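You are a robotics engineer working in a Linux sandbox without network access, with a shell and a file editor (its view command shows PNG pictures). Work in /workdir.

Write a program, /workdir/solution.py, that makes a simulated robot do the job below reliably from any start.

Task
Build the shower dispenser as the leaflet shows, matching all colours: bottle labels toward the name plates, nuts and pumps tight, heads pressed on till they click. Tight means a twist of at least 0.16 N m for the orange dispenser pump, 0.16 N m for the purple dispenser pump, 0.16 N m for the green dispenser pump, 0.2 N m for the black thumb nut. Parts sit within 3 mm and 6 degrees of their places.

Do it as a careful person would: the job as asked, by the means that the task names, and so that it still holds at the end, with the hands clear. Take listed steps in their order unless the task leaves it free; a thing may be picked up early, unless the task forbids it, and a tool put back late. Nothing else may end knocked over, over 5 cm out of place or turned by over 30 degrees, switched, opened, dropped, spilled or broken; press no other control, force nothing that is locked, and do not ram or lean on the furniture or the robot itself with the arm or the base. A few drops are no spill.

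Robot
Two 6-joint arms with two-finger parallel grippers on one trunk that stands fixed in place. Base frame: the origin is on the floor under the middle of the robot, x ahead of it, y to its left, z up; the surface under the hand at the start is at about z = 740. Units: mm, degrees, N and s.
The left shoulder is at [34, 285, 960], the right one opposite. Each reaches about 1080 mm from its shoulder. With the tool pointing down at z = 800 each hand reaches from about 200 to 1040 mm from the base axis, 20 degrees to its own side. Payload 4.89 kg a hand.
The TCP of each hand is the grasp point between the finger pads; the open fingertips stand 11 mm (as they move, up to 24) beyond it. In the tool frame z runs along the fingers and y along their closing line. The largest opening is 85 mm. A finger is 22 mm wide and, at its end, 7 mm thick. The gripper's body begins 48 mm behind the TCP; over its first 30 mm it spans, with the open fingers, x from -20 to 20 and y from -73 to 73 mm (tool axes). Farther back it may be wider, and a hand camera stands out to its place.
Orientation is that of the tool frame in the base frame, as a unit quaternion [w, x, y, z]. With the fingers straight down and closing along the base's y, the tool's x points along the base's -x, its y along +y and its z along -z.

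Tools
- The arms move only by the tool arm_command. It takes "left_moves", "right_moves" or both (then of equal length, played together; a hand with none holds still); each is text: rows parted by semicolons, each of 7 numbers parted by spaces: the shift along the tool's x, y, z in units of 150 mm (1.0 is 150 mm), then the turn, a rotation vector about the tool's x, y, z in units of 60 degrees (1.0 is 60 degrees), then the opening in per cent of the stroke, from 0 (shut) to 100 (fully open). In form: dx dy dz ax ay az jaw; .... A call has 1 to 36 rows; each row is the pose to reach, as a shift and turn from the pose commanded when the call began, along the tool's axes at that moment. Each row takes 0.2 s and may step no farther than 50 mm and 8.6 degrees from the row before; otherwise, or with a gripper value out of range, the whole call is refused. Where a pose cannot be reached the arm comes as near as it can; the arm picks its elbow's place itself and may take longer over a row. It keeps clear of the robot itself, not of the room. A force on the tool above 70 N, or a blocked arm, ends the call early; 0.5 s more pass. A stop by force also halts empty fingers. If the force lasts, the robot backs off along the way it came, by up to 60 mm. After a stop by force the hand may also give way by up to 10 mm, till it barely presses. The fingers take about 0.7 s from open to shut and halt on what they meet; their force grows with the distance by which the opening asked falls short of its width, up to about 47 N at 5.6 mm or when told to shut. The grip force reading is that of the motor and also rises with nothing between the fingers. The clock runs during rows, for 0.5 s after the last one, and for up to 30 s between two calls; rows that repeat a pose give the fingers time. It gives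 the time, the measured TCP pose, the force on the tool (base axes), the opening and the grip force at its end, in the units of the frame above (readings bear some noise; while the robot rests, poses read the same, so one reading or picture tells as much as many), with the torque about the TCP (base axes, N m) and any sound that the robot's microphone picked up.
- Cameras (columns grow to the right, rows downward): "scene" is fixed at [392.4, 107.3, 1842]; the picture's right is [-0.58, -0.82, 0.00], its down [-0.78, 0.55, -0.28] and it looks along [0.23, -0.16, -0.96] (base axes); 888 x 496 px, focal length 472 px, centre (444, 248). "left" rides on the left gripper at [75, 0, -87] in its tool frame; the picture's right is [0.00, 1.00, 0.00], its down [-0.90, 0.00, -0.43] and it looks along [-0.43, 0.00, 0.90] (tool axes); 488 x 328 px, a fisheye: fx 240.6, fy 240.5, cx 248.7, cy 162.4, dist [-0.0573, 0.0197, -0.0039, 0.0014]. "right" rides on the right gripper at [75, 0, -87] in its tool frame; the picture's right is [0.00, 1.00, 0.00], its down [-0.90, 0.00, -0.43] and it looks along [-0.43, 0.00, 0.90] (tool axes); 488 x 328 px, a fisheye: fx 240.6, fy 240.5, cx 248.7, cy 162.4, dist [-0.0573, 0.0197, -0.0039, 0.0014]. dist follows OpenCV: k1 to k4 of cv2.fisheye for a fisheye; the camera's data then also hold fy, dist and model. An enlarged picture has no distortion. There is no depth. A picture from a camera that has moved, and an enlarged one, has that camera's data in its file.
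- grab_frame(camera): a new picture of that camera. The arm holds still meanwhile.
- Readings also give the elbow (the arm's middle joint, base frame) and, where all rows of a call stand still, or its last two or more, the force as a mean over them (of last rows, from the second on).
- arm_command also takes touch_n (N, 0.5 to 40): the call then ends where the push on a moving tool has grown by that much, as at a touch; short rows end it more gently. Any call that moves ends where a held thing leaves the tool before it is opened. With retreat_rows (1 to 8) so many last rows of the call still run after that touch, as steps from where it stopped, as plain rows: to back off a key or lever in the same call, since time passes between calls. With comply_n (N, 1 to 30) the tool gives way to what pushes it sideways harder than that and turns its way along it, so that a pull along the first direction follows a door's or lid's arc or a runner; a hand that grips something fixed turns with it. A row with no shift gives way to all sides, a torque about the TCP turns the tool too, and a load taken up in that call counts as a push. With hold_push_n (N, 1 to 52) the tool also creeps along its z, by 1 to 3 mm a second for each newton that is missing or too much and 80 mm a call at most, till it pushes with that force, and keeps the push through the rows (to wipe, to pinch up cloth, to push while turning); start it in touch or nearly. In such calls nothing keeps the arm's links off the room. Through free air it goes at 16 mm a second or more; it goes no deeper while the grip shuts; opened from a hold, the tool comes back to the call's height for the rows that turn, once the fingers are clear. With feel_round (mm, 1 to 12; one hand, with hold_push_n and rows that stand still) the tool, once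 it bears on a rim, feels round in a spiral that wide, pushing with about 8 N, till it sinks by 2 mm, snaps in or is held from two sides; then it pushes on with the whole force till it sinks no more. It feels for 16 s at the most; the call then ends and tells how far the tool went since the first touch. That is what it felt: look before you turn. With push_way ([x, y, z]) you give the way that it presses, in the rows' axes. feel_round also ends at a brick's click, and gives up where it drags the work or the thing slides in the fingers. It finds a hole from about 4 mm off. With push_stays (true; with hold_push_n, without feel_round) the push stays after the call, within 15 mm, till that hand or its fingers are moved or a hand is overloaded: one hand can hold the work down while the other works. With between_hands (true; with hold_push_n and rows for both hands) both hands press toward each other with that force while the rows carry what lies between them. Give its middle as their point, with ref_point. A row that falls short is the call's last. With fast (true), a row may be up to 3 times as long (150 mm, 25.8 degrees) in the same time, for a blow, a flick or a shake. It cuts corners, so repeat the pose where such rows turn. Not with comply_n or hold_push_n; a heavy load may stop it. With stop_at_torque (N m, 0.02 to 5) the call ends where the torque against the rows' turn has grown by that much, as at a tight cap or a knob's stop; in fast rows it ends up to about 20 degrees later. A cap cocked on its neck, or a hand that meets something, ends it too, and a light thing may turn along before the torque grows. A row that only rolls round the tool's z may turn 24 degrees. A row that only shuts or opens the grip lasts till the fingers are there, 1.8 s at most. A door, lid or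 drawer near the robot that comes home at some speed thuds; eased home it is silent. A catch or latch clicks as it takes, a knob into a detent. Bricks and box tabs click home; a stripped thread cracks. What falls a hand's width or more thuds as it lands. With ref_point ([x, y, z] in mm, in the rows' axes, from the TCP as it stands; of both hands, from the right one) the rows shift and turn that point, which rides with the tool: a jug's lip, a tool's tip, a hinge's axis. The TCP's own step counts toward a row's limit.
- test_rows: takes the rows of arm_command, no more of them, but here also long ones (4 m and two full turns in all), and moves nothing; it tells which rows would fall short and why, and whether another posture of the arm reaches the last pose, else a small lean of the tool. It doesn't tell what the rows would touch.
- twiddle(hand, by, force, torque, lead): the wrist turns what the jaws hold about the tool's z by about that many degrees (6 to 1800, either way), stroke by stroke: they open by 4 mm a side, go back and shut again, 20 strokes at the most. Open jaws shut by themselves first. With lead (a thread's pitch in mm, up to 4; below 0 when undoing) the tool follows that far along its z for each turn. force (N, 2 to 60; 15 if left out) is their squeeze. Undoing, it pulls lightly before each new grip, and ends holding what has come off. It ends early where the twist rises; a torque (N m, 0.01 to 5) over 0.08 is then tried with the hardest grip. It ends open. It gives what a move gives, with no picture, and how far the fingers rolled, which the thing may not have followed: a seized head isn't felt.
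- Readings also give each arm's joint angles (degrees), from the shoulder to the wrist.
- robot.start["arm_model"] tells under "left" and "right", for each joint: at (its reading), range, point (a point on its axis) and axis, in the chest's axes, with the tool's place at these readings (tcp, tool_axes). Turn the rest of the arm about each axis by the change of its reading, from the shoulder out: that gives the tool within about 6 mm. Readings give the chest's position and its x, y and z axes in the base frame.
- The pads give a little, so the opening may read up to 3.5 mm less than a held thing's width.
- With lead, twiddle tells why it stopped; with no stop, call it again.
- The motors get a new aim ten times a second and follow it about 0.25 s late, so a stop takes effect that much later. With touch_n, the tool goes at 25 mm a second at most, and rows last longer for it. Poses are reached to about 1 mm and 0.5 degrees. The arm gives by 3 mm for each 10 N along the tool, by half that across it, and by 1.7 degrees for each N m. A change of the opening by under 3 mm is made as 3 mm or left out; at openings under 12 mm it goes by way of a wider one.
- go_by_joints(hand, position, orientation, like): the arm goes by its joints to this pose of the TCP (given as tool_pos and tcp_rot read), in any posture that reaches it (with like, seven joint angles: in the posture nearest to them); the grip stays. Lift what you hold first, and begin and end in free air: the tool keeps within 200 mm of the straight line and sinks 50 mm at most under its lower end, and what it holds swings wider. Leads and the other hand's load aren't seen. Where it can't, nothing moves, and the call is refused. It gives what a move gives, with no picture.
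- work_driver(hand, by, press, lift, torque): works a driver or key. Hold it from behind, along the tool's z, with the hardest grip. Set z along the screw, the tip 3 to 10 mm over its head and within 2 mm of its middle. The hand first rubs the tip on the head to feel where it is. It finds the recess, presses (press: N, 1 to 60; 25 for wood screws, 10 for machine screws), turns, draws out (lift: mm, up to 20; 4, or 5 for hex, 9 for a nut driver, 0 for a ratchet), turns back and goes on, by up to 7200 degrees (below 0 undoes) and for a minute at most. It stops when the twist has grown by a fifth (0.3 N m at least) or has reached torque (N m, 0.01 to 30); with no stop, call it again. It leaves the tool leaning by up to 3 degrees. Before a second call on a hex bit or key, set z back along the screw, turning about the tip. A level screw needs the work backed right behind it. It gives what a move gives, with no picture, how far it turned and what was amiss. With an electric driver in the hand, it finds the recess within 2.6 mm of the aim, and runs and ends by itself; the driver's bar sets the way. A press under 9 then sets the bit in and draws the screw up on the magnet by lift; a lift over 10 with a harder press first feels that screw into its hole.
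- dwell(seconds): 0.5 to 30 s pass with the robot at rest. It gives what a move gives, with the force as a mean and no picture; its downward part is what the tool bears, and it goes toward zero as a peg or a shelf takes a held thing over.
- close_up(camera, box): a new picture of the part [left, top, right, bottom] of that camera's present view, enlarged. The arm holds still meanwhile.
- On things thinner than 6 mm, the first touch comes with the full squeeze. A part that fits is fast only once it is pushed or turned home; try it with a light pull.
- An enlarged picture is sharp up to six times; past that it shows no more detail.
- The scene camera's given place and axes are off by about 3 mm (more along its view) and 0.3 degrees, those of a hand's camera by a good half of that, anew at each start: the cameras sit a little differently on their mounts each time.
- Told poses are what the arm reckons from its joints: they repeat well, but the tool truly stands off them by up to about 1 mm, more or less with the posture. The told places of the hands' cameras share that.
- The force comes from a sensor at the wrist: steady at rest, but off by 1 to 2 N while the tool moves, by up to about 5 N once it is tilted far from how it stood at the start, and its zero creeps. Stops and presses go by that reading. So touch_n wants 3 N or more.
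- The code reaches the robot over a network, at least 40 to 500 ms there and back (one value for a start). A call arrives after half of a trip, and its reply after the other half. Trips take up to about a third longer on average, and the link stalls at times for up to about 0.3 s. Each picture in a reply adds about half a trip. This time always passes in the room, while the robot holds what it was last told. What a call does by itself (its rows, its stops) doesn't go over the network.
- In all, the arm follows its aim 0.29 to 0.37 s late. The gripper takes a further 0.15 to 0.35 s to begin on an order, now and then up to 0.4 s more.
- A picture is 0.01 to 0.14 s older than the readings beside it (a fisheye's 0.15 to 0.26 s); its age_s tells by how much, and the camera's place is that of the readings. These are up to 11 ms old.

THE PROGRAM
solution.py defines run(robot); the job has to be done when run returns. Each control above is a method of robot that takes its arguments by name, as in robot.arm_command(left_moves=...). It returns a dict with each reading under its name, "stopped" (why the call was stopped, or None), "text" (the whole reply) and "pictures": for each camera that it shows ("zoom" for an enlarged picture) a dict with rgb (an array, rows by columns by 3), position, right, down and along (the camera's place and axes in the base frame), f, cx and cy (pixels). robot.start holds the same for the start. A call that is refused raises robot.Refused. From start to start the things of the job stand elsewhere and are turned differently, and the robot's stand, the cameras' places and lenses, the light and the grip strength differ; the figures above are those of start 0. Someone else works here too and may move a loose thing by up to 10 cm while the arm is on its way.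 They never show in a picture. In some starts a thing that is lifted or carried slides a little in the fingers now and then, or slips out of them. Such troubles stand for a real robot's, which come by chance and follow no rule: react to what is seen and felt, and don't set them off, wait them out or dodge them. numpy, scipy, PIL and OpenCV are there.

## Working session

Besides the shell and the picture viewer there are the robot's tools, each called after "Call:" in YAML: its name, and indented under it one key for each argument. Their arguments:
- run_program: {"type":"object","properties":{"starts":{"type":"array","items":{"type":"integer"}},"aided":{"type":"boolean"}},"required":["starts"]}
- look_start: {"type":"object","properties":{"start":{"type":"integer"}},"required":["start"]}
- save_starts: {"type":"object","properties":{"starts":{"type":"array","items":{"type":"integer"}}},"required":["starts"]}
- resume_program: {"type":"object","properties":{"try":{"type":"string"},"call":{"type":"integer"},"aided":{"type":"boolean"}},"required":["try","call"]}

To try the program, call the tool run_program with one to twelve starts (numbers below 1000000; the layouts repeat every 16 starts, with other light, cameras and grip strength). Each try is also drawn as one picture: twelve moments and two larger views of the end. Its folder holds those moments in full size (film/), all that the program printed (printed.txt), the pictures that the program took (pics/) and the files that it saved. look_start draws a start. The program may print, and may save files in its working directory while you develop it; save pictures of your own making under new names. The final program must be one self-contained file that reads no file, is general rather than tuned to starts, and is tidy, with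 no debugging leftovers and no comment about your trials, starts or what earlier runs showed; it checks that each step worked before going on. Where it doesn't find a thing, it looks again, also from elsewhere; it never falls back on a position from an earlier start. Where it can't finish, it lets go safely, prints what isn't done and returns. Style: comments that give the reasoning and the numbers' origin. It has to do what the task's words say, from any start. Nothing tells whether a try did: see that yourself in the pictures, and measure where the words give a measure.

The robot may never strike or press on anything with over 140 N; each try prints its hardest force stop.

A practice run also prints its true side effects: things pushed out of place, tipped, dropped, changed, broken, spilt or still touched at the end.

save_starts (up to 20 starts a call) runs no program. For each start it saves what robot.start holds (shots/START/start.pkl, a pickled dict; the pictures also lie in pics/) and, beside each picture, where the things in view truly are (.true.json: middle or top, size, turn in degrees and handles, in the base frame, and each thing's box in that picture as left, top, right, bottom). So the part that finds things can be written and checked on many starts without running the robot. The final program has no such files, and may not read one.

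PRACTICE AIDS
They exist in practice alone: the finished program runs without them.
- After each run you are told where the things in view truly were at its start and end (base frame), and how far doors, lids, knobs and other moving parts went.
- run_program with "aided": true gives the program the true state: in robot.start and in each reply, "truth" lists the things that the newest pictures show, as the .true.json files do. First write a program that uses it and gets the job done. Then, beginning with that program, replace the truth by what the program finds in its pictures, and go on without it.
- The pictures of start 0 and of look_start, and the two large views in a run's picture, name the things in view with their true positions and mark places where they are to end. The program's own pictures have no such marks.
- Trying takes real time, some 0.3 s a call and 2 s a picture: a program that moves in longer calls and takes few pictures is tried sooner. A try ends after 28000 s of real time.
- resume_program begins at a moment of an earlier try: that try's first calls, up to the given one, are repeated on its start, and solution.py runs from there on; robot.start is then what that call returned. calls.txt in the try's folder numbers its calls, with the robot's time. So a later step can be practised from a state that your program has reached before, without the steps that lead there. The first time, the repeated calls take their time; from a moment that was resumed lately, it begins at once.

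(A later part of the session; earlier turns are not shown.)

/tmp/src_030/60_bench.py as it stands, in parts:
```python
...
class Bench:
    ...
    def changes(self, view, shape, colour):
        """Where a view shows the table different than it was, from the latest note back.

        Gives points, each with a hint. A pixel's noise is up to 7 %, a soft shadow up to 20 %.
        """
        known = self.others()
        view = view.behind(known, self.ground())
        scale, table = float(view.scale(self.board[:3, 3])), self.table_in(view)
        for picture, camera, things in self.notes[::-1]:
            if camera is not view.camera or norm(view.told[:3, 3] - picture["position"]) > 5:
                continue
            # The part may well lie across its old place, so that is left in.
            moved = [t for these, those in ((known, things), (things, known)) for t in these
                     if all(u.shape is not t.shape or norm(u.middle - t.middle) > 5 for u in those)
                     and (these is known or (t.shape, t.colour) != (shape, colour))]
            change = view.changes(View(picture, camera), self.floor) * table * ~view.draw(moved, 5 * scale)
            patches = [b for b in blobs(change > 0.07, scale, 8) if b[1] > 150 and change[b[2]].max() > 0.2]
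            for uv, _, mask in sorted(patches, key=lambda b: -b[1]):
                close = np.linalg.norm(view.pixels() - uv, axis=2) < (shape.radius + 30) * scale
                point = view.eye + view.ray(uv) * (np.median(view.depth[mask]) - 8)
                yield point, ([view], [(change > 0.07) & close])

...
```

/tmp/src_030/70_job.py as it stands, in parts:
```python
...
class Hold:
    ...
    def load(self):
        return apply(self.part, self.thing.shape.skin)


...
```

Call:
run_program:
  starts: [300,301,302,303,304,305,306,307,308,309,310,311]

```text
start 300: the program ran to its end; ended at 1981 s after 640 calls; force stops 0; side effects: none; picture: runs/030_start300/film.png
truly, at the start (base frame, mm): orange dispenser bottle middle [705.0, 68.0, 809.0], turned -19.0 degrees; purple dispenser bottle middle [750.0, 336.0, 809.0], turned 66.0 degrees; green dispenser bottle middle [839.0, 320.0, 809.0], turned -59.0 degrees; dispenser spacer tube middle [735.0, 270.0, 796.0], turned -90.0 degrees; dispenser spacer tube middle [735.0, 190.0, 796.0], turned -90.0 degrees; dispenser lock bar middle [640.0, -40.0, 765.0], turned -90.0 degrees; orange dispenser pump middle [845.0, -320.0, 809.0], turned -90.0 degrees; orange pump head middle [774.0, -470.0, 749.0], turned -172.0 degrees; purple dispenser pump middle [845.0, -386.0, 809.0], turned -90.0 degrees; purple pump head middle [583.0, -379.0, 758.0], turned -81.0 degrees; green dispenser pump middle [845.0, -254.0, 809.0], turned -90.0 degrees; green pump head middle [757.0, -357.0, 758.0], turned 101.0 degrees; black thumb nut middle [618.0, 184.0, 756.0], turned -50.0 degrees; black thumb nut middle [800.0, -410.0, 756.0], turned -174.0 degrees; dispenser parts board middle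 [735.0, -40.0, 782.0], turned -90.0 degrees; dispenser bracket middle [780.0, -40.0, 809.0], turned -90.0 degrees
truly, at the end (base frame, mm): orange dispenser bottle middle [781.0, 19.0, 814.0], turned -89.0 degrees; purple dispenser bottle middle [781.0, -39.0, 814.0], turned -90.0 degrees; green dispenser bottle middle [781.0, -97.0, 814.0], turned -89.0 degrees; dispenser spacer tube middle [780.0, 64.0, 801.0], turned -142.0 degrees; dispenser spacer tube middle [781.0, -144.0, 801.0], turned -157.0 degrees; dispenser lock bar middle [780.0, -40.0, 853.0], turned -90.0 degrees; orange dispenser pump middle [781.0, 19.0, 846.0], turned -84.0 degrees; orange pump head middle [774.0, 19.0, 897.0], turned -90.0 degrees; purple dispenser pump middle [781.0, -39.0, 846.0], turned -86.0 degrees; purple pump head middle [774.0, -39.0, 897.0], turned -90.0 degrees; green dispenser pump middle [781.0, -97.0, 846.0], turned -74.0 degrees; green pump head middle [774.0, -97.0, 897.0], turned -90.0 degrees; black thumb nut middle [780.0, 65.0, 864.0], turned -45.0 degrees; black thumb nut middle [781.0, -143.0, 864.0], turned 175.0 degrees
green head: the right arm did not arrive: stopped in row 16 (right hand): the held thing left the tool; the commanded pose is now the measured one
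The dispenser is built.

start 301: the program ran to its end; ended at 1772 s after 609 calls; force stops 0; side effects: none; picture: runs/030_start301/film.png
truly, at the start (base frame, mm): orange dispenser bottle middle [880.0, 132.0, 809.0], turned 35.0 degrees; purple dispenser bottle middle [841.0, 323.0, 809.0], turned 11.0 degrees; green dispenser bottle middle [605.0, 237.0, 809.0], turned 76.0 degrees; dispenser spacer tube middle [735.0, 270.0, 796.0], turned -90.0 degrees; dispenser spacer tube middle [735.0, 190.0, 796.0], turned -90.0 degrees; dispenser lock bar middle [640.0, -40.0, 765.0], turned -90.0 degrees; orange dispenser pump middle [845.0, -320.0, 809.0], turned -90.0 degrees; orange pump head middle [845.0, -480.0, 749.0], turned -47.0 degrees; purple dispenser pump middle [845.0, -386.0, 809.0], turned -90.0 degrees; purple pump head middle [582.0, -156.0, 758.0], turned 134.0 degrees; green dispenser pump middle [845.0, -254.0, 809.0], turned -90.0 degrees; green pump head middle [779.0, -440.0, 749.0], turned 3.0 degrees; black thumb nut middle [666.0, 294.0, 756.0], turned -25.0 degrees; black thumb nut middle [636.0, -370.0, 756.0], turned -48.0 degrees; dispenser parts board middle [735.0, -40.0, 782.0], turned -90.0 degrees; dispenser bracket middle [780.0, -40.0, 809.0], turned -90.0 degrees
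truly, at the end (base frame, mm): orange dispenser bottle middle [780.0, 18.0, 814.0], turned -89.0 degrees; purple dispenser bottle middle [781.0, -39.0, 814.0], turned -90.0 degrees; green dispenser bottle middle [781.0, -98.0, 814.0], turned -89.0 degrees; dispenser spacer tube middle [780.0, 64.0, 801.0], turned -147.0 degrees; dispenser spacer tube middle [781.0, -144.0, 801.0], turned -160.0 degrees; dispenser lock bar middle [781.0, -39.0, 853.0], turned -90.0 degrees; orange dispenser pump middle [780.0, 18.0, 846.0], turned -21.0 degrees; orange pump head middle [773.0, 18.0, 897.0], turned -90.0 degrees; purple dispenser pump middle [781.0, -39.0, 846.0], turned -5.0 degrees; purple pump head middle [774.0, -40.0, 897.0], turned -90.0 degrees; green dispenser pump middle [781.0, -98.0, 846.0], turned -72.0 degrees; green pump head middle [773.0, -98.0, 897.0], turned -90.0 degrees; black thumb nut middle [780.0, 64.0, 864.0], turned -42.0 degrees; black thumb nut middle [780.0, -144.0, 864.0], turned -73.0 degrees
green bottle: the right arm did not arrive: stopped in row 6 (right hand): the held thing left the tool; the commanded pose is now the measured one
The dispenser is built.

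start 302: the program ran to its end; ended at 1674 s after 587 calls; force stops 0; side effects: none; picture: runs/030_start302/film.png
truly, at the start (base frame, mm): orange dispenser bottle middle [726.0, 143.0, 809.0], turned -80.0 degrees; purple dispenser bottle middle [634.0, 317.0, 809.0], turned 169.0 degrees; green dispenser bottle middle [825.0, 279.0, 762.0], turned 117.0 degrees; dispenser spacer tube middle [585.0, 270.0, 796.0], turned -90.0 degrees; dispenser spacer tube middle [585.0, 190.0, 796.0], turned -90.0 degrees; dispenser lock bar middle [490.0, -40.0, 765.0], turned -90.0 degrees; orange dispenser pump middle [695.0, -320.0, 809.0], turned -90.0 degrees; orange pump head middle [615.0, -327.0, 758.0], turned 93.0 degrees; purple dispenser pump middle [695.0, -386.0, 809.0], turned -90.0 degrees; purple pump head middle [428.0, -265.0, 758.0], turned 160.0 degrees; green dispenser pump middle [695.0, -254.0, 809.0], turned -90.0 degrees; green pump head middle [563.0, -479.0, 749.0], turned -57.0 degrees; black thumb nut middle [627.0, 179.0, 756.0], turned -10.0 degrees; black thumb nut middle [489.0, -273.0, 756.0], turned 118.0 degrees; dispenser bracket middle [630.0, -40.0, 809.0], turned -90.0 degrees; dispenser parts board middle [585.0, -40.0, 782.0], turned -90.0 degrees
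truly, at the end (base frame, mm): orange dispenser bottle middle [631.0, 19.0, 814.0], turned -90.0 degrees; purple dispenser bottle middle [630.0, -40.0, 814.0], turned -89.0 degrees; green dispenser bottle middle [631.0, -97.0, 814.0], turned -90.0 degrees; dispenser spacer tube middle [631.0, 64.0, 801.0], turned -144.0 degrees; dispenser spacer tube middle [631.0, -144.0, 801.0], turned -148.0 degrees; dispenser lock bar middle [631.0, -39.0, 853.0], turned -90.0 degrees; orange dispenser pump middle [631.0, 19.0, 846.0], turned -53.0 degrees; orange pump head middle [624.0, 19.0, 897.0], turned -90.0 degrees; purple dispenser pump middle [630.0, -40.0, 846.0], turned -69.0 degrees; purple pump head middle [623.0, -39.0, 897.0], turned -91.0 degrees; green dispenser pump middle [631.0, -97.0, 846.0], turned -59.0 degrees; green pump head middle [624.0, -97.0, 897.0], turned -88.0 degrees; black thumb nut middle [631.0, 64.0, 864.0], turned -26.0 degrees; black thumb nut middle [630.0, -144.0, 864.0], turned 102.0 degrees
The dispenser is built.

start 303: the program ran to its end; ended at 1794 s after 581 calls; force stops 0; side effects: none; picture: runs/030_start303/film.png
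truly, at the start (base frame, mm): orange dispenser bottle middle [622.0, 243.0, 809.0], turned 65.0 degrees; purple dispenser bottle middle [619.0, 433.0, 809.0], turned 103.0 degrees; green dispenser bottle middle [784.0, 274.0, 809.0], turned -175.0 degrees; dispenser spacer tube middle [685.0, 370.0, 796.0], turned -90.0 degrees; dispenser spacer tube middle [685.0, 290.0, 796.0], turned -90.0 degrees; dispenser lock bar middle [590.0, 60.0, 765.0], turned -90.0 degrees; orange dispenser pump middle [795.0, -220.0, 809.0], turned -90.0 degrees; purple dispenser pump middle [795.0, -286.0, 809.0], turned -90.0 degrees; purple pump head middle [511.0, 56.0, 749.0], turned 48.0 degrees; green dispenser pump middle [795.0, -154.0, 809.0], turned -90.0 degrees; green pump head middle [699.0, -286.0, 758.0], turned -60.0 degrees; black thumb nut middle [510.0, 197.0, 749.0], turned 109.0 degrees; black thumb nut middle [627.0, -175.0, 756.0], turned 18.0 degrees; dispenser parts board middle [685.0, 60.0, 782.0], turned -90.0 degrees; dispenser bracket middle [730.0, 60.0, 809.0], turned -90.0 degrees
truly, at the end (base frame, mm): orange dispenser bottle middle [731.0, 119.0, 814.0], turned -90.0 degrees; purple dispenser bottle middle [730.0, 60.0, 814.0], turned -89.0 degrees; green dispenser bottle middle [730.0, 3.0, 814.0], turned -89.0 degrees; dispenser spacer tube middle [730.0, 164.0, 801.0], turned -143.0 degrees; dispenser spacer tube middle [730.0, -43.0, 801.0], turned -143.0 degrees; dispenser lock bar middle [730.0, 61.0, 853.0], turned -90.0 degrees; orange dispenser pump middle [731.0, 119.0, 846.0], turned -49.0 degrees; orange pump head middle [723.0, 119.0, 896.0], turned -90.0 degrees; purple dispenser pump middle [730.0, 60.0, 846.0], turned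 -82.0 degrees; purple pump head middle [723.0, 60.0, 897.0], turned -89.0 degrees; green dispenser pump middle [730.0, 3.0, 846.0], turned -56.0 degrees; green pump head middle [723.0, 3.0, 897.0], turned -90.0 degrees; black thumb nut middle [730.0, 164.0, 864.0], turned 90.0 degrees; black thumb nut middle [730.0, -44.0, 864.0], turned 10.0 degrees
The dispenser is built.

start 304: the program ran to its end; ended at 1830 s after 619 calls; force stops 0; side effects: none; picture: runs/030_start304/film.png
truly, at the start (base frame, mm): orange dispenser bottle middle [531.0, 77.0, 809.0], turned 67.0 degrees; purple dispenser bottle middle [601.0, 291.0, 809.0], turned 132.0 degrees; green dispenser bottle middle [471.0, 197.0, 809.0], turned -111.0 degrees; dispenser spacer tube middle [635.0, 220.0, 796.0], turned -90.0 degrees; dispenser spacer tube middle [635.0, 140.0, 796.0], turned -90.0 degrees; dispenser lock bar middle [540.0, -90.0, 765.0], turned -90.0 degrees; orange dispenser pump middle [745.0, -370.0, 809.0], turned -90.0 degrees; orange pump head middle [744.0, -524.0, 749.0], turned -120.0 degrees; purple dispenser pump middle [745.0, -436.0, 809.0], turned -90.0 degrees; green dispenser pump middle [745.0, -304.0, 809.0], turned -90.0 degrees; green pump head middle [610.0, -344.0, 758.0], turned -95.0 degrees; black thumb nut middle [463.0, 23.0, 752.0], turned 31.0 degrees; black thumb nut middle [544.0, -446.0, 756.0], turned 134.0 degrees; dispenser bracket middle [680.0, -90.0, 809.0], turned -90.0 degrees; dispenser parts board middle [635.0, -90.0, 782.0], turned -90.0 degrees
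truly, at the end (base frame, mm): orange dispenser bottle middle [681.0, -31.0, 814.0], turned -90.0 degrees; purple dispenser bottle middle [680.0, -90.0, 814.0], turned -89.0 degrees; green dispenser bottle middle [680.0, -148.0, 814.0], turned -89.0 degrees; dispenser spacer tube middle [681.0, 14.0, 801.0], turned -158.0 degrees; dispenser spacer tube middle [680.0, -194.0, 801.0], turned -70.0 degrees; dispenser lock bar middle [681.0, -90.0, 853.0], turned -90.0 degrees; orange dispenser pump middle [681.0, -31.0, 846.0], turned -57.0 degrees; orange pump head middle [674.0, -31.0, 896.0], turned -91.0 degrees; purple dispenser pump middle [680.0, -90.0, 846.0], turned -56.0 degrees; purple pump head middle [673.0, -90.0, 897.0], turned -90.0 degrees; green dispenser pump middle [680.0, -148.0, 846.0], turned -110.0 degrees; green pump head middle [673.0, -148.0, 897.0], turned -90.0 degrees; black thumb nut middle [681.0, 14.0, 864.0], turned -3.0 degrees; black thumb nut middle [680.0, -194.0, 864.0], turned 137.0 degrees
green head: it is no longer there
The dispenser is built.

start 305: the program ran to its end; ended at 1679 s after 568 calls; force stops 0; side effects: none; picture: runs/030_start305/film.png
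truly, at the start (base frame, mm): orange dispenser bottle middle [599.0, 127.0, 809.0], turned 138.0 degrees; purple dispenser bottle middle [506.0, 232.0, 809.0], turned -9.0 degrees; green dispenser bottle middle [553.0, 303.0, 809.0], turned -14.0 degrees; dispenser spacer tube middle [635.0, 270.0, 796.0], turned -90.0 degrees; dispenser spacer tube middle [635.0, 190.0, 796.0], turned -90.0 degrees; dispenser lock bar middle [540.0, -40.0, 765.0], turned -90.0 degrees; orange dispenser pump middle [745.0, -320.0, 809.0], turned -90.0 degrees; orange pump head middle [694.0, -377.0, 758.0], turned 25.0 degrees; purple dispenser pump middle [745.0, -386.0, 809.0], turned -90.0 degrees; purple pump head middle [478.0, -313.0, 758.0], turned -79.0 degrees; green dispenser pump middle [745.0, -254.0, 809.0], turned -90.0 degrees; green pump head middle [744.0, -462.0, 749.0], turned 26.0 degrees; black thumb nut middle [689.0, 310.0, 756.0], turned -21.0 degrees; black thumb nut middle [575.0, -355.0, 756.0], turned 167.0 degrees; dispenser parts board middle [635.0, -40.0, 782.0], turned -90.0 degrees; dispenser bracket middle [680.0, -40.0, 809.0], turned -90.0 degrees
truly, at the end (base frame, mm): orange dispenser bottle middle [681.0, 19.0, 814.0], turned -90.0 degrees; purple dispenser bottle middle [681.0, -39.0, 814.0], turned -89.0 degrees; green dispenser bottle middle [681.0, -97.0, 814.0], turned -90.0 degrees; dispenser spacer tube middle [681.0, 64.0, 801.0], turned -157.0 degrees; dispenser spacer tube middle [680.0, -143.0, 801.0], turned -148.0 degrees; dispenser lock bar middle [680.0, -40.0, 853.0], turned -90.0 degrees; orange dispenser pump middle [681.0, 19.0, 846.0], turned -76.0 degrees; orange pump head middle [674.0, 19.0, 897.0], turned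 -90.0 degrees; purple dispenser pump middle [681.0, -39.0, 846.0], turned -70.0 degrees; purple pump head middle [673.0, -39.0, 897.0], turned -90.0 degrees; green dispenser pump middle [681.0, -97.0, 846.0], turned -52.0 degrees; green pump head middle [673.0, -97.0, 897.0], turned -91.0 degrees; black thumb nut middle [681.0, 64.0, 864.0], turned -31.0 degrees; black thumb nut middle [680.0, -144.0, 864.0], turned 171.0 degrees
The dispenser is built.

start 306: the program ran to its end; ended at 1718 s after 581 calls; force stops 0; side effects: none; picture: runs/030_start306/film.png
truly, at the start (base frame, mm): orange dispenser bottle middle [732.0, 143.0, 809.0], turned 47.0 degrees; purple dispenser bottle middle [484.0, 259.0, 809.0], turned 28.0 degrees; green dispenser bottle middle [554.0, 335.0, 809.0], turned -43.0 degrees; dispenser spacer tube middle [585.0, 270.0, 796.0], turned -90.0 degrees; dispenser spacer tube middle [585.0, 190.0, 796.0], turned -90.0 degrees; dispenser lock bar middle [490.0, -40.0, 765.0], turned -90.0 degrees; orange dispenser pump middle [695.0, -320.0, 809.0], turned -90.0 degrees; orange pump head middle [694.0, -431.0, 758.0], turned 77.0 degrees; purple dispenser pump middle [695.0, -386.0, 809.0], turned -90.0 degrees; purple pump head middle [441.0, -372.0, 758.0], turned 172.0 degrees; green dispenser pump middle [695.0, -254.0, 809.0], turned -90.0 degrees; green pump head middle [542.0, -293.0, 758.0], turned 71.0 degrees; black thumb nut middle [618.0, 310.0, 756.0], turned -7.0 degrees; black thumb nut middle [535.0, -386.0, 756.0], turned 111.0 degrees; dispenser parts board middle [585.0, -40.0, 782.0], turned -90.0 degrees; dispenser bracket middle [630.0, -40.0, 809.0], turned -90.0 degrees
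truly, at the end (base frame, mm): orange dispenser bottle middle [631.0, 19.0, 814.0], turned -90.0 degrees; purple dispenser bottle middle [631.0, -39.0, 814.0], turned -90.0 degrees; green dispenser bottle middle [630.0, -97.0, 814.0], turned -89.0 degrees; dispenser spacer tube middle [631.0, 65.0, 801.0], turned -159.0 degrees; dispenser spacer tube middle [630.0, -143.0, 801.0], turned -153.0 degrees; dispenser lock bar middle [631.0, -39.0, 853.0], turned -90.0 degrees; orange dispenser pump middle [631.0, 19.0, 846.0], turned -49.0 degrees; orange pump head middle [623.0, 19.0, 897.0], turned -90.0 degrees; purple dispenser pump middle [631.0, -39.0, 846.0], turned -94.0 degrees; purple pump head middle [624.0, -39.0, 897.0], turned -90.0 degrees; green dispenser pump middle [630.0, -97.0, 846.0], turned -57.0 degrees; green pump head middle [623.0, -97.0, 897.0], turned -90.0 degrees; black thumb nut middle [630.0, 64.0, 864.0], turned -39.0 degrees; black thumb nut middle [630.0, -144.0, 864.0], turned 102.0 degrees
The dispenser is built.

start 307: the program ran to its end; ended at 1698 s after 570 calls; force stops 0; side effects: none; picture: runs/030_start307/film.png
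truly, at the start (base frame, mm): orange dispenser bottle middle [688.0, 261.0, 809.0], turned -11.0 degrees; purple dispenser bottle middle [722.0, 520.0, 762.0], turned 125.0 degrees; green dispenser bottle middle [784.0, 381.0, 809.0], turned 43.0 degrees; dispenser spacer tube middle [635.0, 370.0, 796.0], turned -90.0 degrees; dispenser spacer tube middle [635.0, 290.0, 796.0], turned -90.0 degrees; dispenser lock bar middle [540.0, 60.0, 765.0], turned -90.0 degrees; orange dispenser pump middle [745.0, -220.0, 809.0], turned -90.0 degrees; orange pump head middle [586.0, -279.0, 758.0], turned 139.0 degrees; purple dispenser pump middle [745.0, -286.0, 809.0], turned -90.0 degrees; purple pump head middle [474.0, 27.0, 758.0], turned 27.0 degrees; green dispenser pump middle [745.0, -154.0, 809.0], turned -90.0 degrees; green pump head middle [657.0, -371.0, 749.0], turned -136.0 degrees; black thumb nut middle [508.0, 394.0, 756.0], turned 82.0 degrees; black thumb nut middle [647.0, -186.0, 756.0], turned -1.0 degrees; dispenser parts board middle [635.0, 60.0, 782.0], turned -90.0 degrees; dispenser bracket middle [680.0, 60.0, 809.0], turned -90.0 degrees
truly, at the end (base frame, mm): orange dispenser bottle middle [681.0, 119.0, 814.0], turned -89.0 degrees; purple dispenser bottle middle [681.0, 60.0, 814.0], turned -90.0 degrees; green dispenser bottle middle [681.0, 3.0, 814.0], turned -90.0 degrees; dispenser spacer tube middle [681.0, 165.0, 801.0], turned -150.0 degrees; dispenser spacer tube middle [680.0, -44.0, 801.0], turned -155.0 degrees; dispenser lock bar middle [681.0, 59.0, 853.0], turned -90.0 degrees; orange dispenser pump middle [681.0, 119.0, 846.0], turned -57.0 degrees; orange pump head middle [674.0, 119.0, 897.0], turned -90.0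 degrees; purple dispenser pump middle [681.0, 60.0, 846.0], turned -57.0 degrees; purple pump head middle [673.0, 60.0, 897.0], turned -89.0 degrees; green dispenser pump middle [681.0, 3.0, 846.0], turned -66.0 degrees; green pump head middle [673.0, 3.0, 897.0], turned -91.0 degrees; black thumb nut middle [681.0, 164.0, 864.0], turned 54.0 degrees; black thumb nut middle [680.0, -44.0, 864.0], turned -17.0 degrees
The dispenser is built.

start 308: the program ran to its end; ended at 1789 s after 583 calls; force stops 0; side effects: none; picture: runs/030_start308/film.png
truly, at the start (base frame, mm): orange dispenser bottle middle [658.0, 107.0, 809.0], turned -95.0 degrees; purple dispenser bottle middle [640.0, 324.0, 809.0], turned -34.0 degrees; green dispenser bottle middle [798.0, 290.0, 809.0], turned -138.0 degrees; dispenser spacer tube middle [685.0, 270.0, 796.0], turned -90.0 degrees; dispenser spacer tube middle [685.0, 190.0, 796.0], turned -90.0 degrees; dispenser lock bar middle [590.0, -40.0, 765.0], turned -90.0 degrees; orange dispenser pump middle [795.0, -320.0, 809.0], turned -90.0 degrees; orange pump head middle [621.0, -289.0, 758.0], turned -75.0 degrees; purple dispenser pump middle [795.0, -386.0, 809.0], turned -90.0 degrees; purple pump head middle [728.0, -268.0, 758.0], turned 0.0 degrees; green dispenser pump middle [795.0, -254.0, 809.0], turned -90.0 degrees; green pump head middle [739.0, -480.0, 749.0], turned -54.0 degrees; black thumb nut middle [507.0, 71.0, 747.0], turned 69.0 degrees; black thumb nut middle [564.0, -352.0, 756.0], turned -101.0 degrees; dispenser bracket middle [730.0, -40.0, 809.0], turned -90.0 degrees; dispenser parts board middle [685.0, -40.0, 782.0], turned -90.0 degrees
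truly, at the end (base frame, mm): orange dispenser bottle middle [731.0, 19.0, 814.0], turned -89.0 degrees; purple dispenser bottle middle [731.0, -39.0, 814.0], turned -89.0 degrees; green dispenser bottle middle [731.0, -97.0, 814.0], turned -90.0 degrees; dispenser spacer tube middle [731.0, 65.0, 801.0], turned -143.0 degrees; dispenser spacer tube middle [731.0, -143.0, 801.0], turned -162.0 degrees; dispenser lock bar middle [730.0, -39.0, 853.0], turned -90.0 degrees; orange dispenser pump middle [731.0, 19.0, 846.0], turned -57.0 degrees; orange pump head middle [724.0, 19.0, 897.0], turned -89.0 degrees; purple dispenser pump middle [731.0, -39.0, 846.0], turned -34.0 degrees; purple pump head middle [724.0, -39.0, 897.0], turned -90.0 degrees; green dispenser pump middle [731.0, -97.0, 846.0], turned -53.0 degrees; green pump head middle [724.0, -97.0, 897.0], turned -89.0 degrees; black thumb nut middle [731.0, 65.0, 864.0], turned 9.0 degrees; black thumb nut middle [731.0, -143.0, 864.0], turned -116.0 degrees
purple head: it is no longer there
The dispenser is built.

start 309: the program ran to its end; ended at 1825 s after 583 calls; force stops 0; side effects: none; picture: runs/030_start309/film.png
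truly, at the start (base frame, mm): orange dispenser bottle middle [629.0, 196.0, 809.0], turned -172.0 degrees; purple dispenser bottle middle [655.0, 339.0, 809.0], turned 52.0 degrees; green dispenser bottle middle [791.0, 281.0, 809.0], turned 116.0 degrees; dispenser spacer tube middle [735.0, 320.0, 796.0], turned -90.0 degrees; dispenser spacer tube middle [735.0, 240.0, 796.0], turned -90.0 degrees; dispenser lock bar middle [640.0, 10.0, 765.0], turned -90.0 degrees; orange dispenser pump middle [845.0, -270.0, 809.0], turned -90.0 degrees; orange pump head middle [704.0, -330.0, 758.0], turned -90.0 degrees; purple dispenser pump middle [845.0, -336.0, 809.0], turned -90.0 degrees; purple pump head middle [566.0, -41.0, 749.0], turned 60.0 degrees; green dispenser pump middle [845.0, -204.0, 809.0], turned -90.0 degrees; green pump head middle [631.0, -236.0, 758.0], turned 140.0 degrees; black thumb nut middle [555.0, 282.0, 752.0], turned -83.0 degrees; black thumb nut middle [653.0, -319.0, 756.0], turned -81.0 degrees; dispenser parts board middle [735.0, 10.0, 782.0], turned -90.0 degrees; dispenser bracket middle [780.0, 10.0, 809.0], turned -90.0 degrees
truly, at the end (base frame, mm): orange dispenser bottle middle [781.0, 69.0, 814.0], turned -90.0 degrees; purple dispenser bottle middle [780.0, 11.0, 814.0], turned -89.0 degrees; green dispenser bottle middle [780.0, -47.0, 814.0], turned -89.0 degrees; dispenser spacer tube middle [781.0, 115.0, 801.0], turned -158.0 degrees; dispenser spacer tube middle [780.0, -93.0, 801.0], turned -153.0 degrees; dispenser lock bar middle [780.0, 11.0, 853.0], turned -90.0 degrees; orange dispenser pump middle [781.0, 69.0, 846.0], turned -64.0 degrees; orange pump head middle [774.0, 69.0, 897.0], turned -90.0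 degrees; purple dispenser pump middle [780.0, 11.0, 846.0], turned -64.0 degrees; purple pump head middle [773.0, 11.0, 897.0], turned -90.0 degrees; green dispenser pump middle [780.0, -47.0, 846.0], turned -58.0 degrees; green pump head middle [773.0, -47.0, 897.0], turned -89.0 degrees; black thumb nut middle [781.0, 114.0, 864.0], turned -164.0 degrees; black thumb nut middle [780.0, -94.0, 864.0], turned -92.0 degrees
left nut: no way for the left arm
The dispenser is built.

start 310: the program ran to its end; ended at 1817 s after 612 calls; force stops 0; side effects: none; picture: runs/030_start310/film.png
truly, at the start (base frame, mm): orange dispenser bottle middle [778.0, 121.0, 809.0], turned -90.0 degrees; purple dispenser bottle middle [695.0, 425.0, 762.0], turned 27.0 degrees; green dispenser bottle middle [471.0, 14.0, 809.0], turned 139.0 degrees; dispenser spacer tube middle [635.0, 270.0, 796.0], turned -90.0 degrees; dispenser spacer tube middle [635.0, 190.0, 796.0], turned -90.0 degrees; dispenser lock bar middle [540.0, -40.0, 765.0], turned -90.0 degrees; orange dispenser pump middle [745.0, -320.0, 809.0], turned -90.0 degrees; orange pump head middle [679.0, -364.0, 758.0], turned -135.0 degrees; purple dispenser pump middle [745.0, -386.0, 809.0], turned -90.0 degrees; purple pump head middle [487.0, -381.0, 758.0], turned 127.0 degrees; green dispenser pump middle [745.0, -254.0, 809.0], turned -90.0 degrees; green pump head middle [626.0, -472.0, 749.0], turned 162.0 degrees; black thumb nut middle [767.0, 269.0, 756.0], turned -28.0 degrees; black thumb nut middle [687.0, -285.0, 756.0], turned -174.0 degrees; dispenser parts board middle [635.0, -40.0, 782.0], turned -90.0 degrees; dispenser bracket middle [680.0, -40.0, 809.0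], turned -90.0 degrees
truly, at the end (base frame, mm): orange dispenser bottle middle [680.0, 19.0, 814.0], turned -89.0 degrees; purple dispenser bottle middle [681.0, -39.0, 814.0], turned -90.0 degrees; green dispenser bottle middle [680.0, -97.0, 814.0], turned -89.0 degrees; dispenser spacer tube middle [680.0, 64.0, 801.0], turned -155.0 degrees; dispenser spacer tube middle [680.0, -143.0, 801.0], turned -158.0 degrees; dispenser lock bar middle [680.0, -39.0, 853.0], turned -90.0 degrees; orange dispenser pump middle [680.0, 19.0, 846.0], turned -52.0 degrees; orange pump head middle [673.0, 19.0, 897.0], turned -89.0 degrees; purple dispenser pump middle [681.0, -39.0, 846.0], turned -95.0 degrees; purple pump head middle [674.0, -39.0, 897.0], turned -89.0 degrees; green dispenser pump middle [680.0, -97.0, 846.0], turned -69.0 degrees; green pump head middle [673.0, -97.0, 897.0], turned -90.0 degrees; black thumb nut middle [680.0, 65.0, 864.0], turned -35.0 degrees; black thumb nut middle [680.0, -143.0, 864.0], turned 168.0 degrees
purple head: it is no longer there
The dispenser is built.

start 311: the program ran to its end; ended at 2026 s after 581 calls; force stops 0; side effects: none; picture: runs/030_start311/film.png
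truly, at the start (base frame, mm): orange dispenser bottle middle [639.0, 172.0, 809.0], turned 130.0 degrees; purple dispenser bottle middle [709.0, 375.0, 809.0], turned -173.0 degrees; green dispenser bottle middle [607.0, 371.0, 809.0], turned 81.0 degrees; dispenser spacer tube middle [635.0, 320.0, 796.0], turned -90.0 degrees; dispenser spacer tube middle [635.0, 240.0, 796.0], turned -90.0 degrees; dispenser lock bar middle [540.0, 10.0, 765.0], turned -90.0 degrees; orange dispenser pump middle [745.0, -270.0, 809.0], turned -90.0 degrees; orange pump head middle [543.0, -312.0, 758.0], turned -49.0 degrees; purple dispenser pump middle [745.0, -336.0, 809.0], turned -90.0 degrees; purple pump head middle [609.0, -215.0, 758.0], turned -30.0 degrees; green dispenser pump middle [745.0, -204.0, 809.0], turned -90.0 degrees; green pump head middle [640.0, -390.0, 749.0], turned -114.0 degrees; black thumb nut middle [486.0, 112.0, 756.0], turned -72.0 degrees; black thumb nut middle [516.0, -241.0, 756.0], turned 79.0 degrees; dispenser parts board middle [635.0, 10.0, 782.0], turned -90.0 degrees; dispenser bracket middle [680.0, 10.0, 809.0], turned -90.0 degrees
truly, at the end (base frame, mm): orange dispenser bottle middle [681.0, 69.0, 814.0], turned -90.0 degrees; purple dispenser bottle middle [681.0, 11.0, 814.0], turned -90.0 degrees; green dispenser bottle middle [680.0, -47.0, 814.0], turned -89.0 degrees; dispenser spacer tube middle [680.0, 115.0, 801.0], turned -143.0 degrees; dispenser spacer tube middle [680.0, -93.0, 801.0], turned -159.0 degrees; dispenser lock bar middle [680.0, 10.0, 853.0], turned -90.0 degrees; orange dispenser pump middle [681.0, 69.0, 846.0], turned -80.0 degrees; orange pump head middle [674.0, 69.0, 897.0], turned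 -88.0 degrees; purple dispenser pump middle [681.0, 11.0, 846.0], turned -68.0 degrees; purple pump head middle [673.0, 11.0, 897.0], turned -89.0 degrees; green dispenser pump middle [680.0, -47.0, 846.0], turned -58.0 degrees; green pump head middle [673.0, -47.0, 897.0], turned -91.0 degrees; black thumb nut middle [680.0, 115.0, 864.0], turned -74.0 degrees; black thumb nut middle [680.0, -93.0, 864.0], turned 63.0 degrees
The dispenser is built.
```

```bash
cd /workdir; md5sum solution.py /tmp/solution_030.py; ls runs | tail -14; ls runs/030_start300 runs/030_start300/film; for d in runs/030_start3*; do echo "== $d"; cat $d/printed.txt; done; tail -30 runs/030_start300/calls.txt | cut -c1-220
```

```text
ae8ceceb0d1fb58441b5c1eb663f4b0c  solution.py
ae8ceceb0d1fb58441b5c1eb663f4b0c  /tmp/solution_030.py
028_start211
029_start211
030_start300
030_start301
030_start302
030_start303
030_start304
030_start305
030_start306
030_start307
030_start308
030_start309
030_start310
030_start311
runs/030_start300:
calls.txt
film
film.png
pics
printed.txt
solution.py

runs/030_start300/film:
00_0s.png
01_45s.png
02_142s.png
03_222s.png
04_330s.png
05_615s.png
06_833s.png
07_1106s.png
08_1314s.png
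09_1552s.png
10_1863s.png
11_1981s.png
== runs/030_start300
green head: the right arm did not arrive: stopped in row 16 (right hand): the held thing left the tool; the commanded pose is now the measured one
The dispenser is built.
== runs/030_start301
green bottle: the right arm did not arrive: stopped in row 6 (right hand): the held thing left the tool; the commanded pose is now the measured one
The dispenser is built.
== runs/030_start302
The dispenser is built.
== runs/030_start303
The dispenser is built.
== runs/030_start304
green head: it is no longer there
The dispenser is built.
== runs/030_start305
The dispenser is built.
== runs/030_start306
The dispenser is built.
== runs/030_start307
The dispenser is built.
== runs/030_start308
purple head: it is no longer there
The dispenser is built.
== runs/030_start309
left nut: no way for the left arm
The dispenser is built.
== runs/030_start310
purple head: it is no longer there
The dispenser is built.
== runs/030_start311
The dispenser is built.
611 1917.5 s arm_command
612 1917.8 s grab_frame
613 1922.2 s arm_command
614 1922.3 s close_up
615 1923.9 s arm_command
616 1926.4 s arm_command
617 1928.3 s arm_command
618 1928.4 s close_up
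619 1932.2 s arm_command
620 1932.4 s close_up
621 1935.0 s arm_command
622 1938.0 s arm_command
623 1940.8 s arm_command
624 1943.3 s arm_command
625 1945.7 s arm_command
626 1948.2 s arm_command
627 1950.8 s arm_command
628 1952.4 s arm_command
629 1953.8 s arm_command
630 1957.0 s arm_command
631 1960.0 s arm_command
632 1962.5 s arm_command
633 1965.0 s arm_command
634 1966.5 s arm_command
635 1967.9 s arm_command
636 1970.3 s arm_command
637 1970.5 s close_up
638 1975.2 s arm_command
639 1975.4 s close_up
640 1980.6 s arm_command
```

View /workdir/runs/030_start300/film.png

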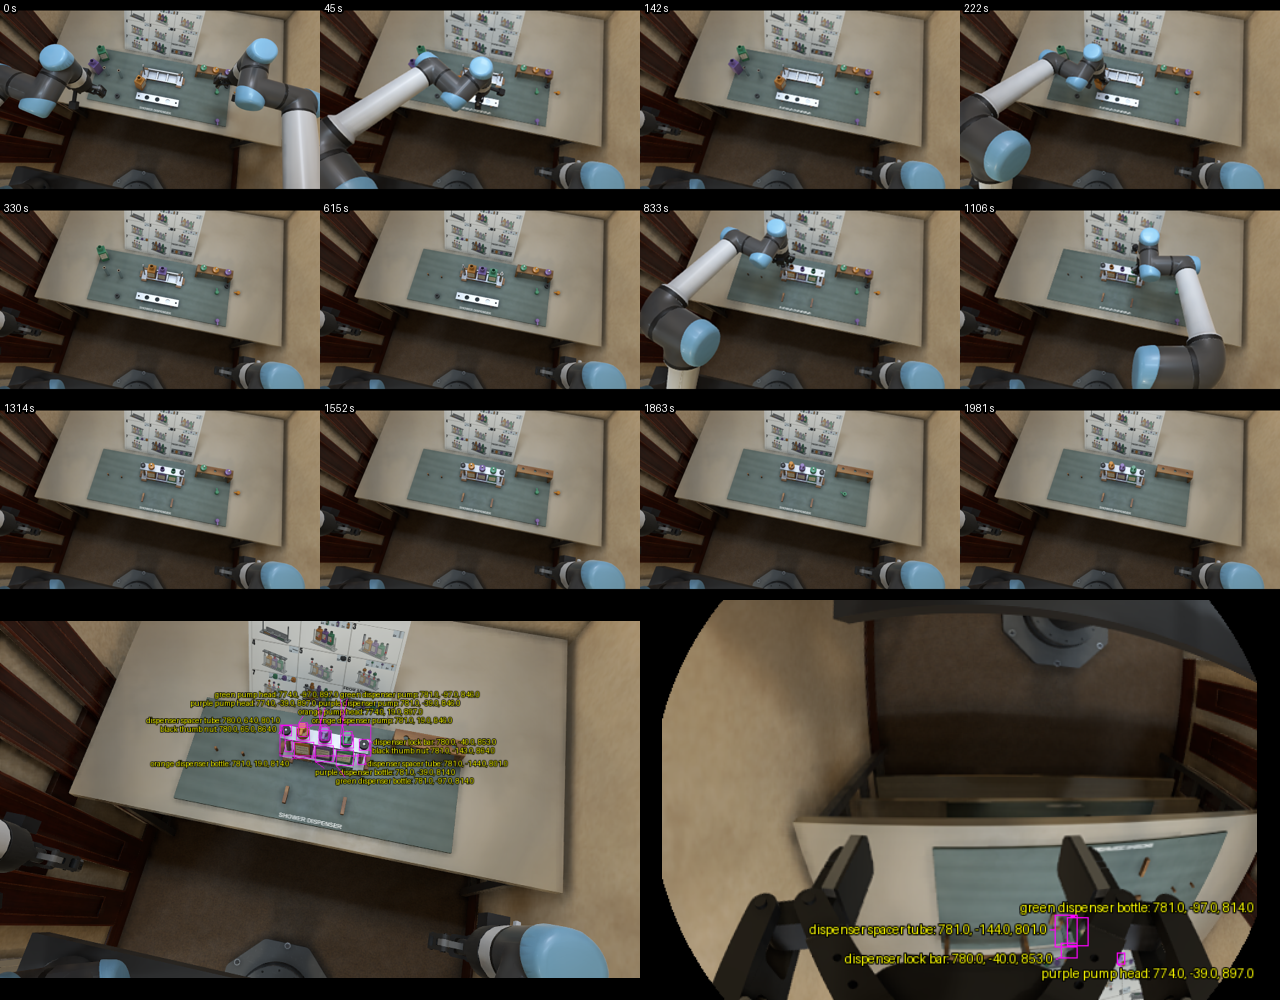

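```bash
cd /workdir; cat > /tmp/m30.py <<'EOF'
import glob, json, cv2, numpy as np
tiles=[]
br={300:(780,-40),301:(780,-40),302:(630,-40),303:(730,60),304:(680,-90),305:(680,-40),306:(630,-40),307:(680,60),308:(730,-40),309:(780,10),310:(680,-40),311:(680,10)}
for s,(x,y) in br.items():
    d=f'runs/030_start{s}'
    f=sorted(glob.glob(d+'/film/*.png'))[-1]
    im=cv2.imread(f)
    js=sorted(glob.glob(d+'/pics/*scene*.json'))
    c=json.load(open(js[0])) if js else None
    if c is None: print('no cam',s); continue
    v=np.array([x,y,840.])-np.array(c['position'])
    k=im.shape[1]/888
    u=(c['cx']+c['f']*(v@np.array(c['right']))/(v@np.array(c['along'])))*k
    w=(c['cy']+c['f']*(v@np.array(c['down']))/(v@np.array(c['along'])))*k
    a=int(80*k); b=int(55*k)
    t=cv2.getRectSubPix(im,(2*a,2*b),(float(u),float(w)))
    t=cv2.resize(t,(400,275),interpolation=cv2.INTER_CUBIC)
    cv2.putText(t,str(s),(5,20),0,0.7,(0,255,255),2)
    tiles.append(t)
cv2.imwrite('/tmp/ends.png',np.vstack([np.hstack(tiles[i:i+4]) for i in range(0,12,4)]))
EOF
python3 /tmp/m30.py; ls runs/030_start309/pics | tail -8; for d in runs/030_start3*; do echo -n "$d twiddles: "; grep -c twiddle $d/calls.txt; done; grep -n "no way for" -B32 -A14 dev/src/60_bench.py | head -120
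```

```text
623_zoom.json
623_zoom.png
625_zoom.json
625_zoom.png
635_zoom.json
635_zoom.png
637_zoom.json
637_zoom.png
runs/030_start300 twiddles: 9
runs/030_start301 twiddles: 9
runs/030_start302 twiddles: 9
runs/030_start303 twiddles: 9
runs/030_start304 twiddles: 9
runs/030_start305 twiddles: 9
runs/030_start306 twiddles: 9
runs/030_start307 twiddles: 9
runs/030_start308 twiddles: 9
runs/030_start309 twiddles: 9
runs/030_start310 twiddles: 9
runs/030_start311 twiddles: 9
67-    # -- Getting about ------------------------------------------------------------------------
68-
69-    @staticmethod
70-    def parking(arm):
71-        """High, beside the trunk: out of the other arm's way and of the scene camera's."""
72-        return tool_down((330, 370 * arm.sign, 1100))
73-
74-    def nearest_arm(self, point):
75-        return self.arms[int(point[1] < self.board[1, 3])]
76-
77-    def park(self, arm):
78-        if norm(arm.T[:3, 3] - self.parking(arm)[:3, 3]) > 20:
79-            self.travel(arm, self.parking(arm), alone=False)
80-
81-    def withdraw(self):
82-        """Takes both hands clear. Till the bracket is found, they have only been in free air."""
83-        if self.bracket:
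84-            for arm in self.arms:
85-                with contextlib.suppress(Trouble):
86-                    self.park(arm)
87-
88-    def travel(self, arm, goal, opening=FULL_OPEN, load=None, alone=True):
89-        """Takes the hand to a pose, with the other arm out of the way."""
90-        if alone:
91-            self.park(self.arms[arm is self.arms[0]])
92-        way = self.way_to(arm, goal, opening, load)
93-        if way is None and arm.way_in:  # out of a tight spot by the way it came
94-            back, arm.way_in = arm.way_in[::-1], []
95-            arm.go(*back)
96-            way = self.way_to(arm, goal, opening, load)
97-        if way is None:
98-            arm.mishaps.append(goal)
99:            raise Trouble(f"no way for the {arm.side} arm")
100-        arm.way_in = []
101-        if load is None:
102-            arm.go(*way, opening=opening)
103-            arm.way_in = way[-2:]
104-        else:  # a load stays up, to be let down by touch
105-            arm.go(*way[:-1])
106-            arm.way_in = way[-2:-1]
107-
108-    def way_to(self, arm, goal, opening, load):
109-        """The corners of a clear way, if need be by the parking place; or None."""
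110-        obstacles = Obstacles(self.ground() + self.others())
111-        openings = (arm.width, opening if load is None else arm.width)
112-        for stops in ([goal], [self.parking(arm), goal]):
113-            legs = [route(arm, obstacles, self.floor, a, b, openings, load) for a, b in zip([arm.T] + stops, stops)]
```

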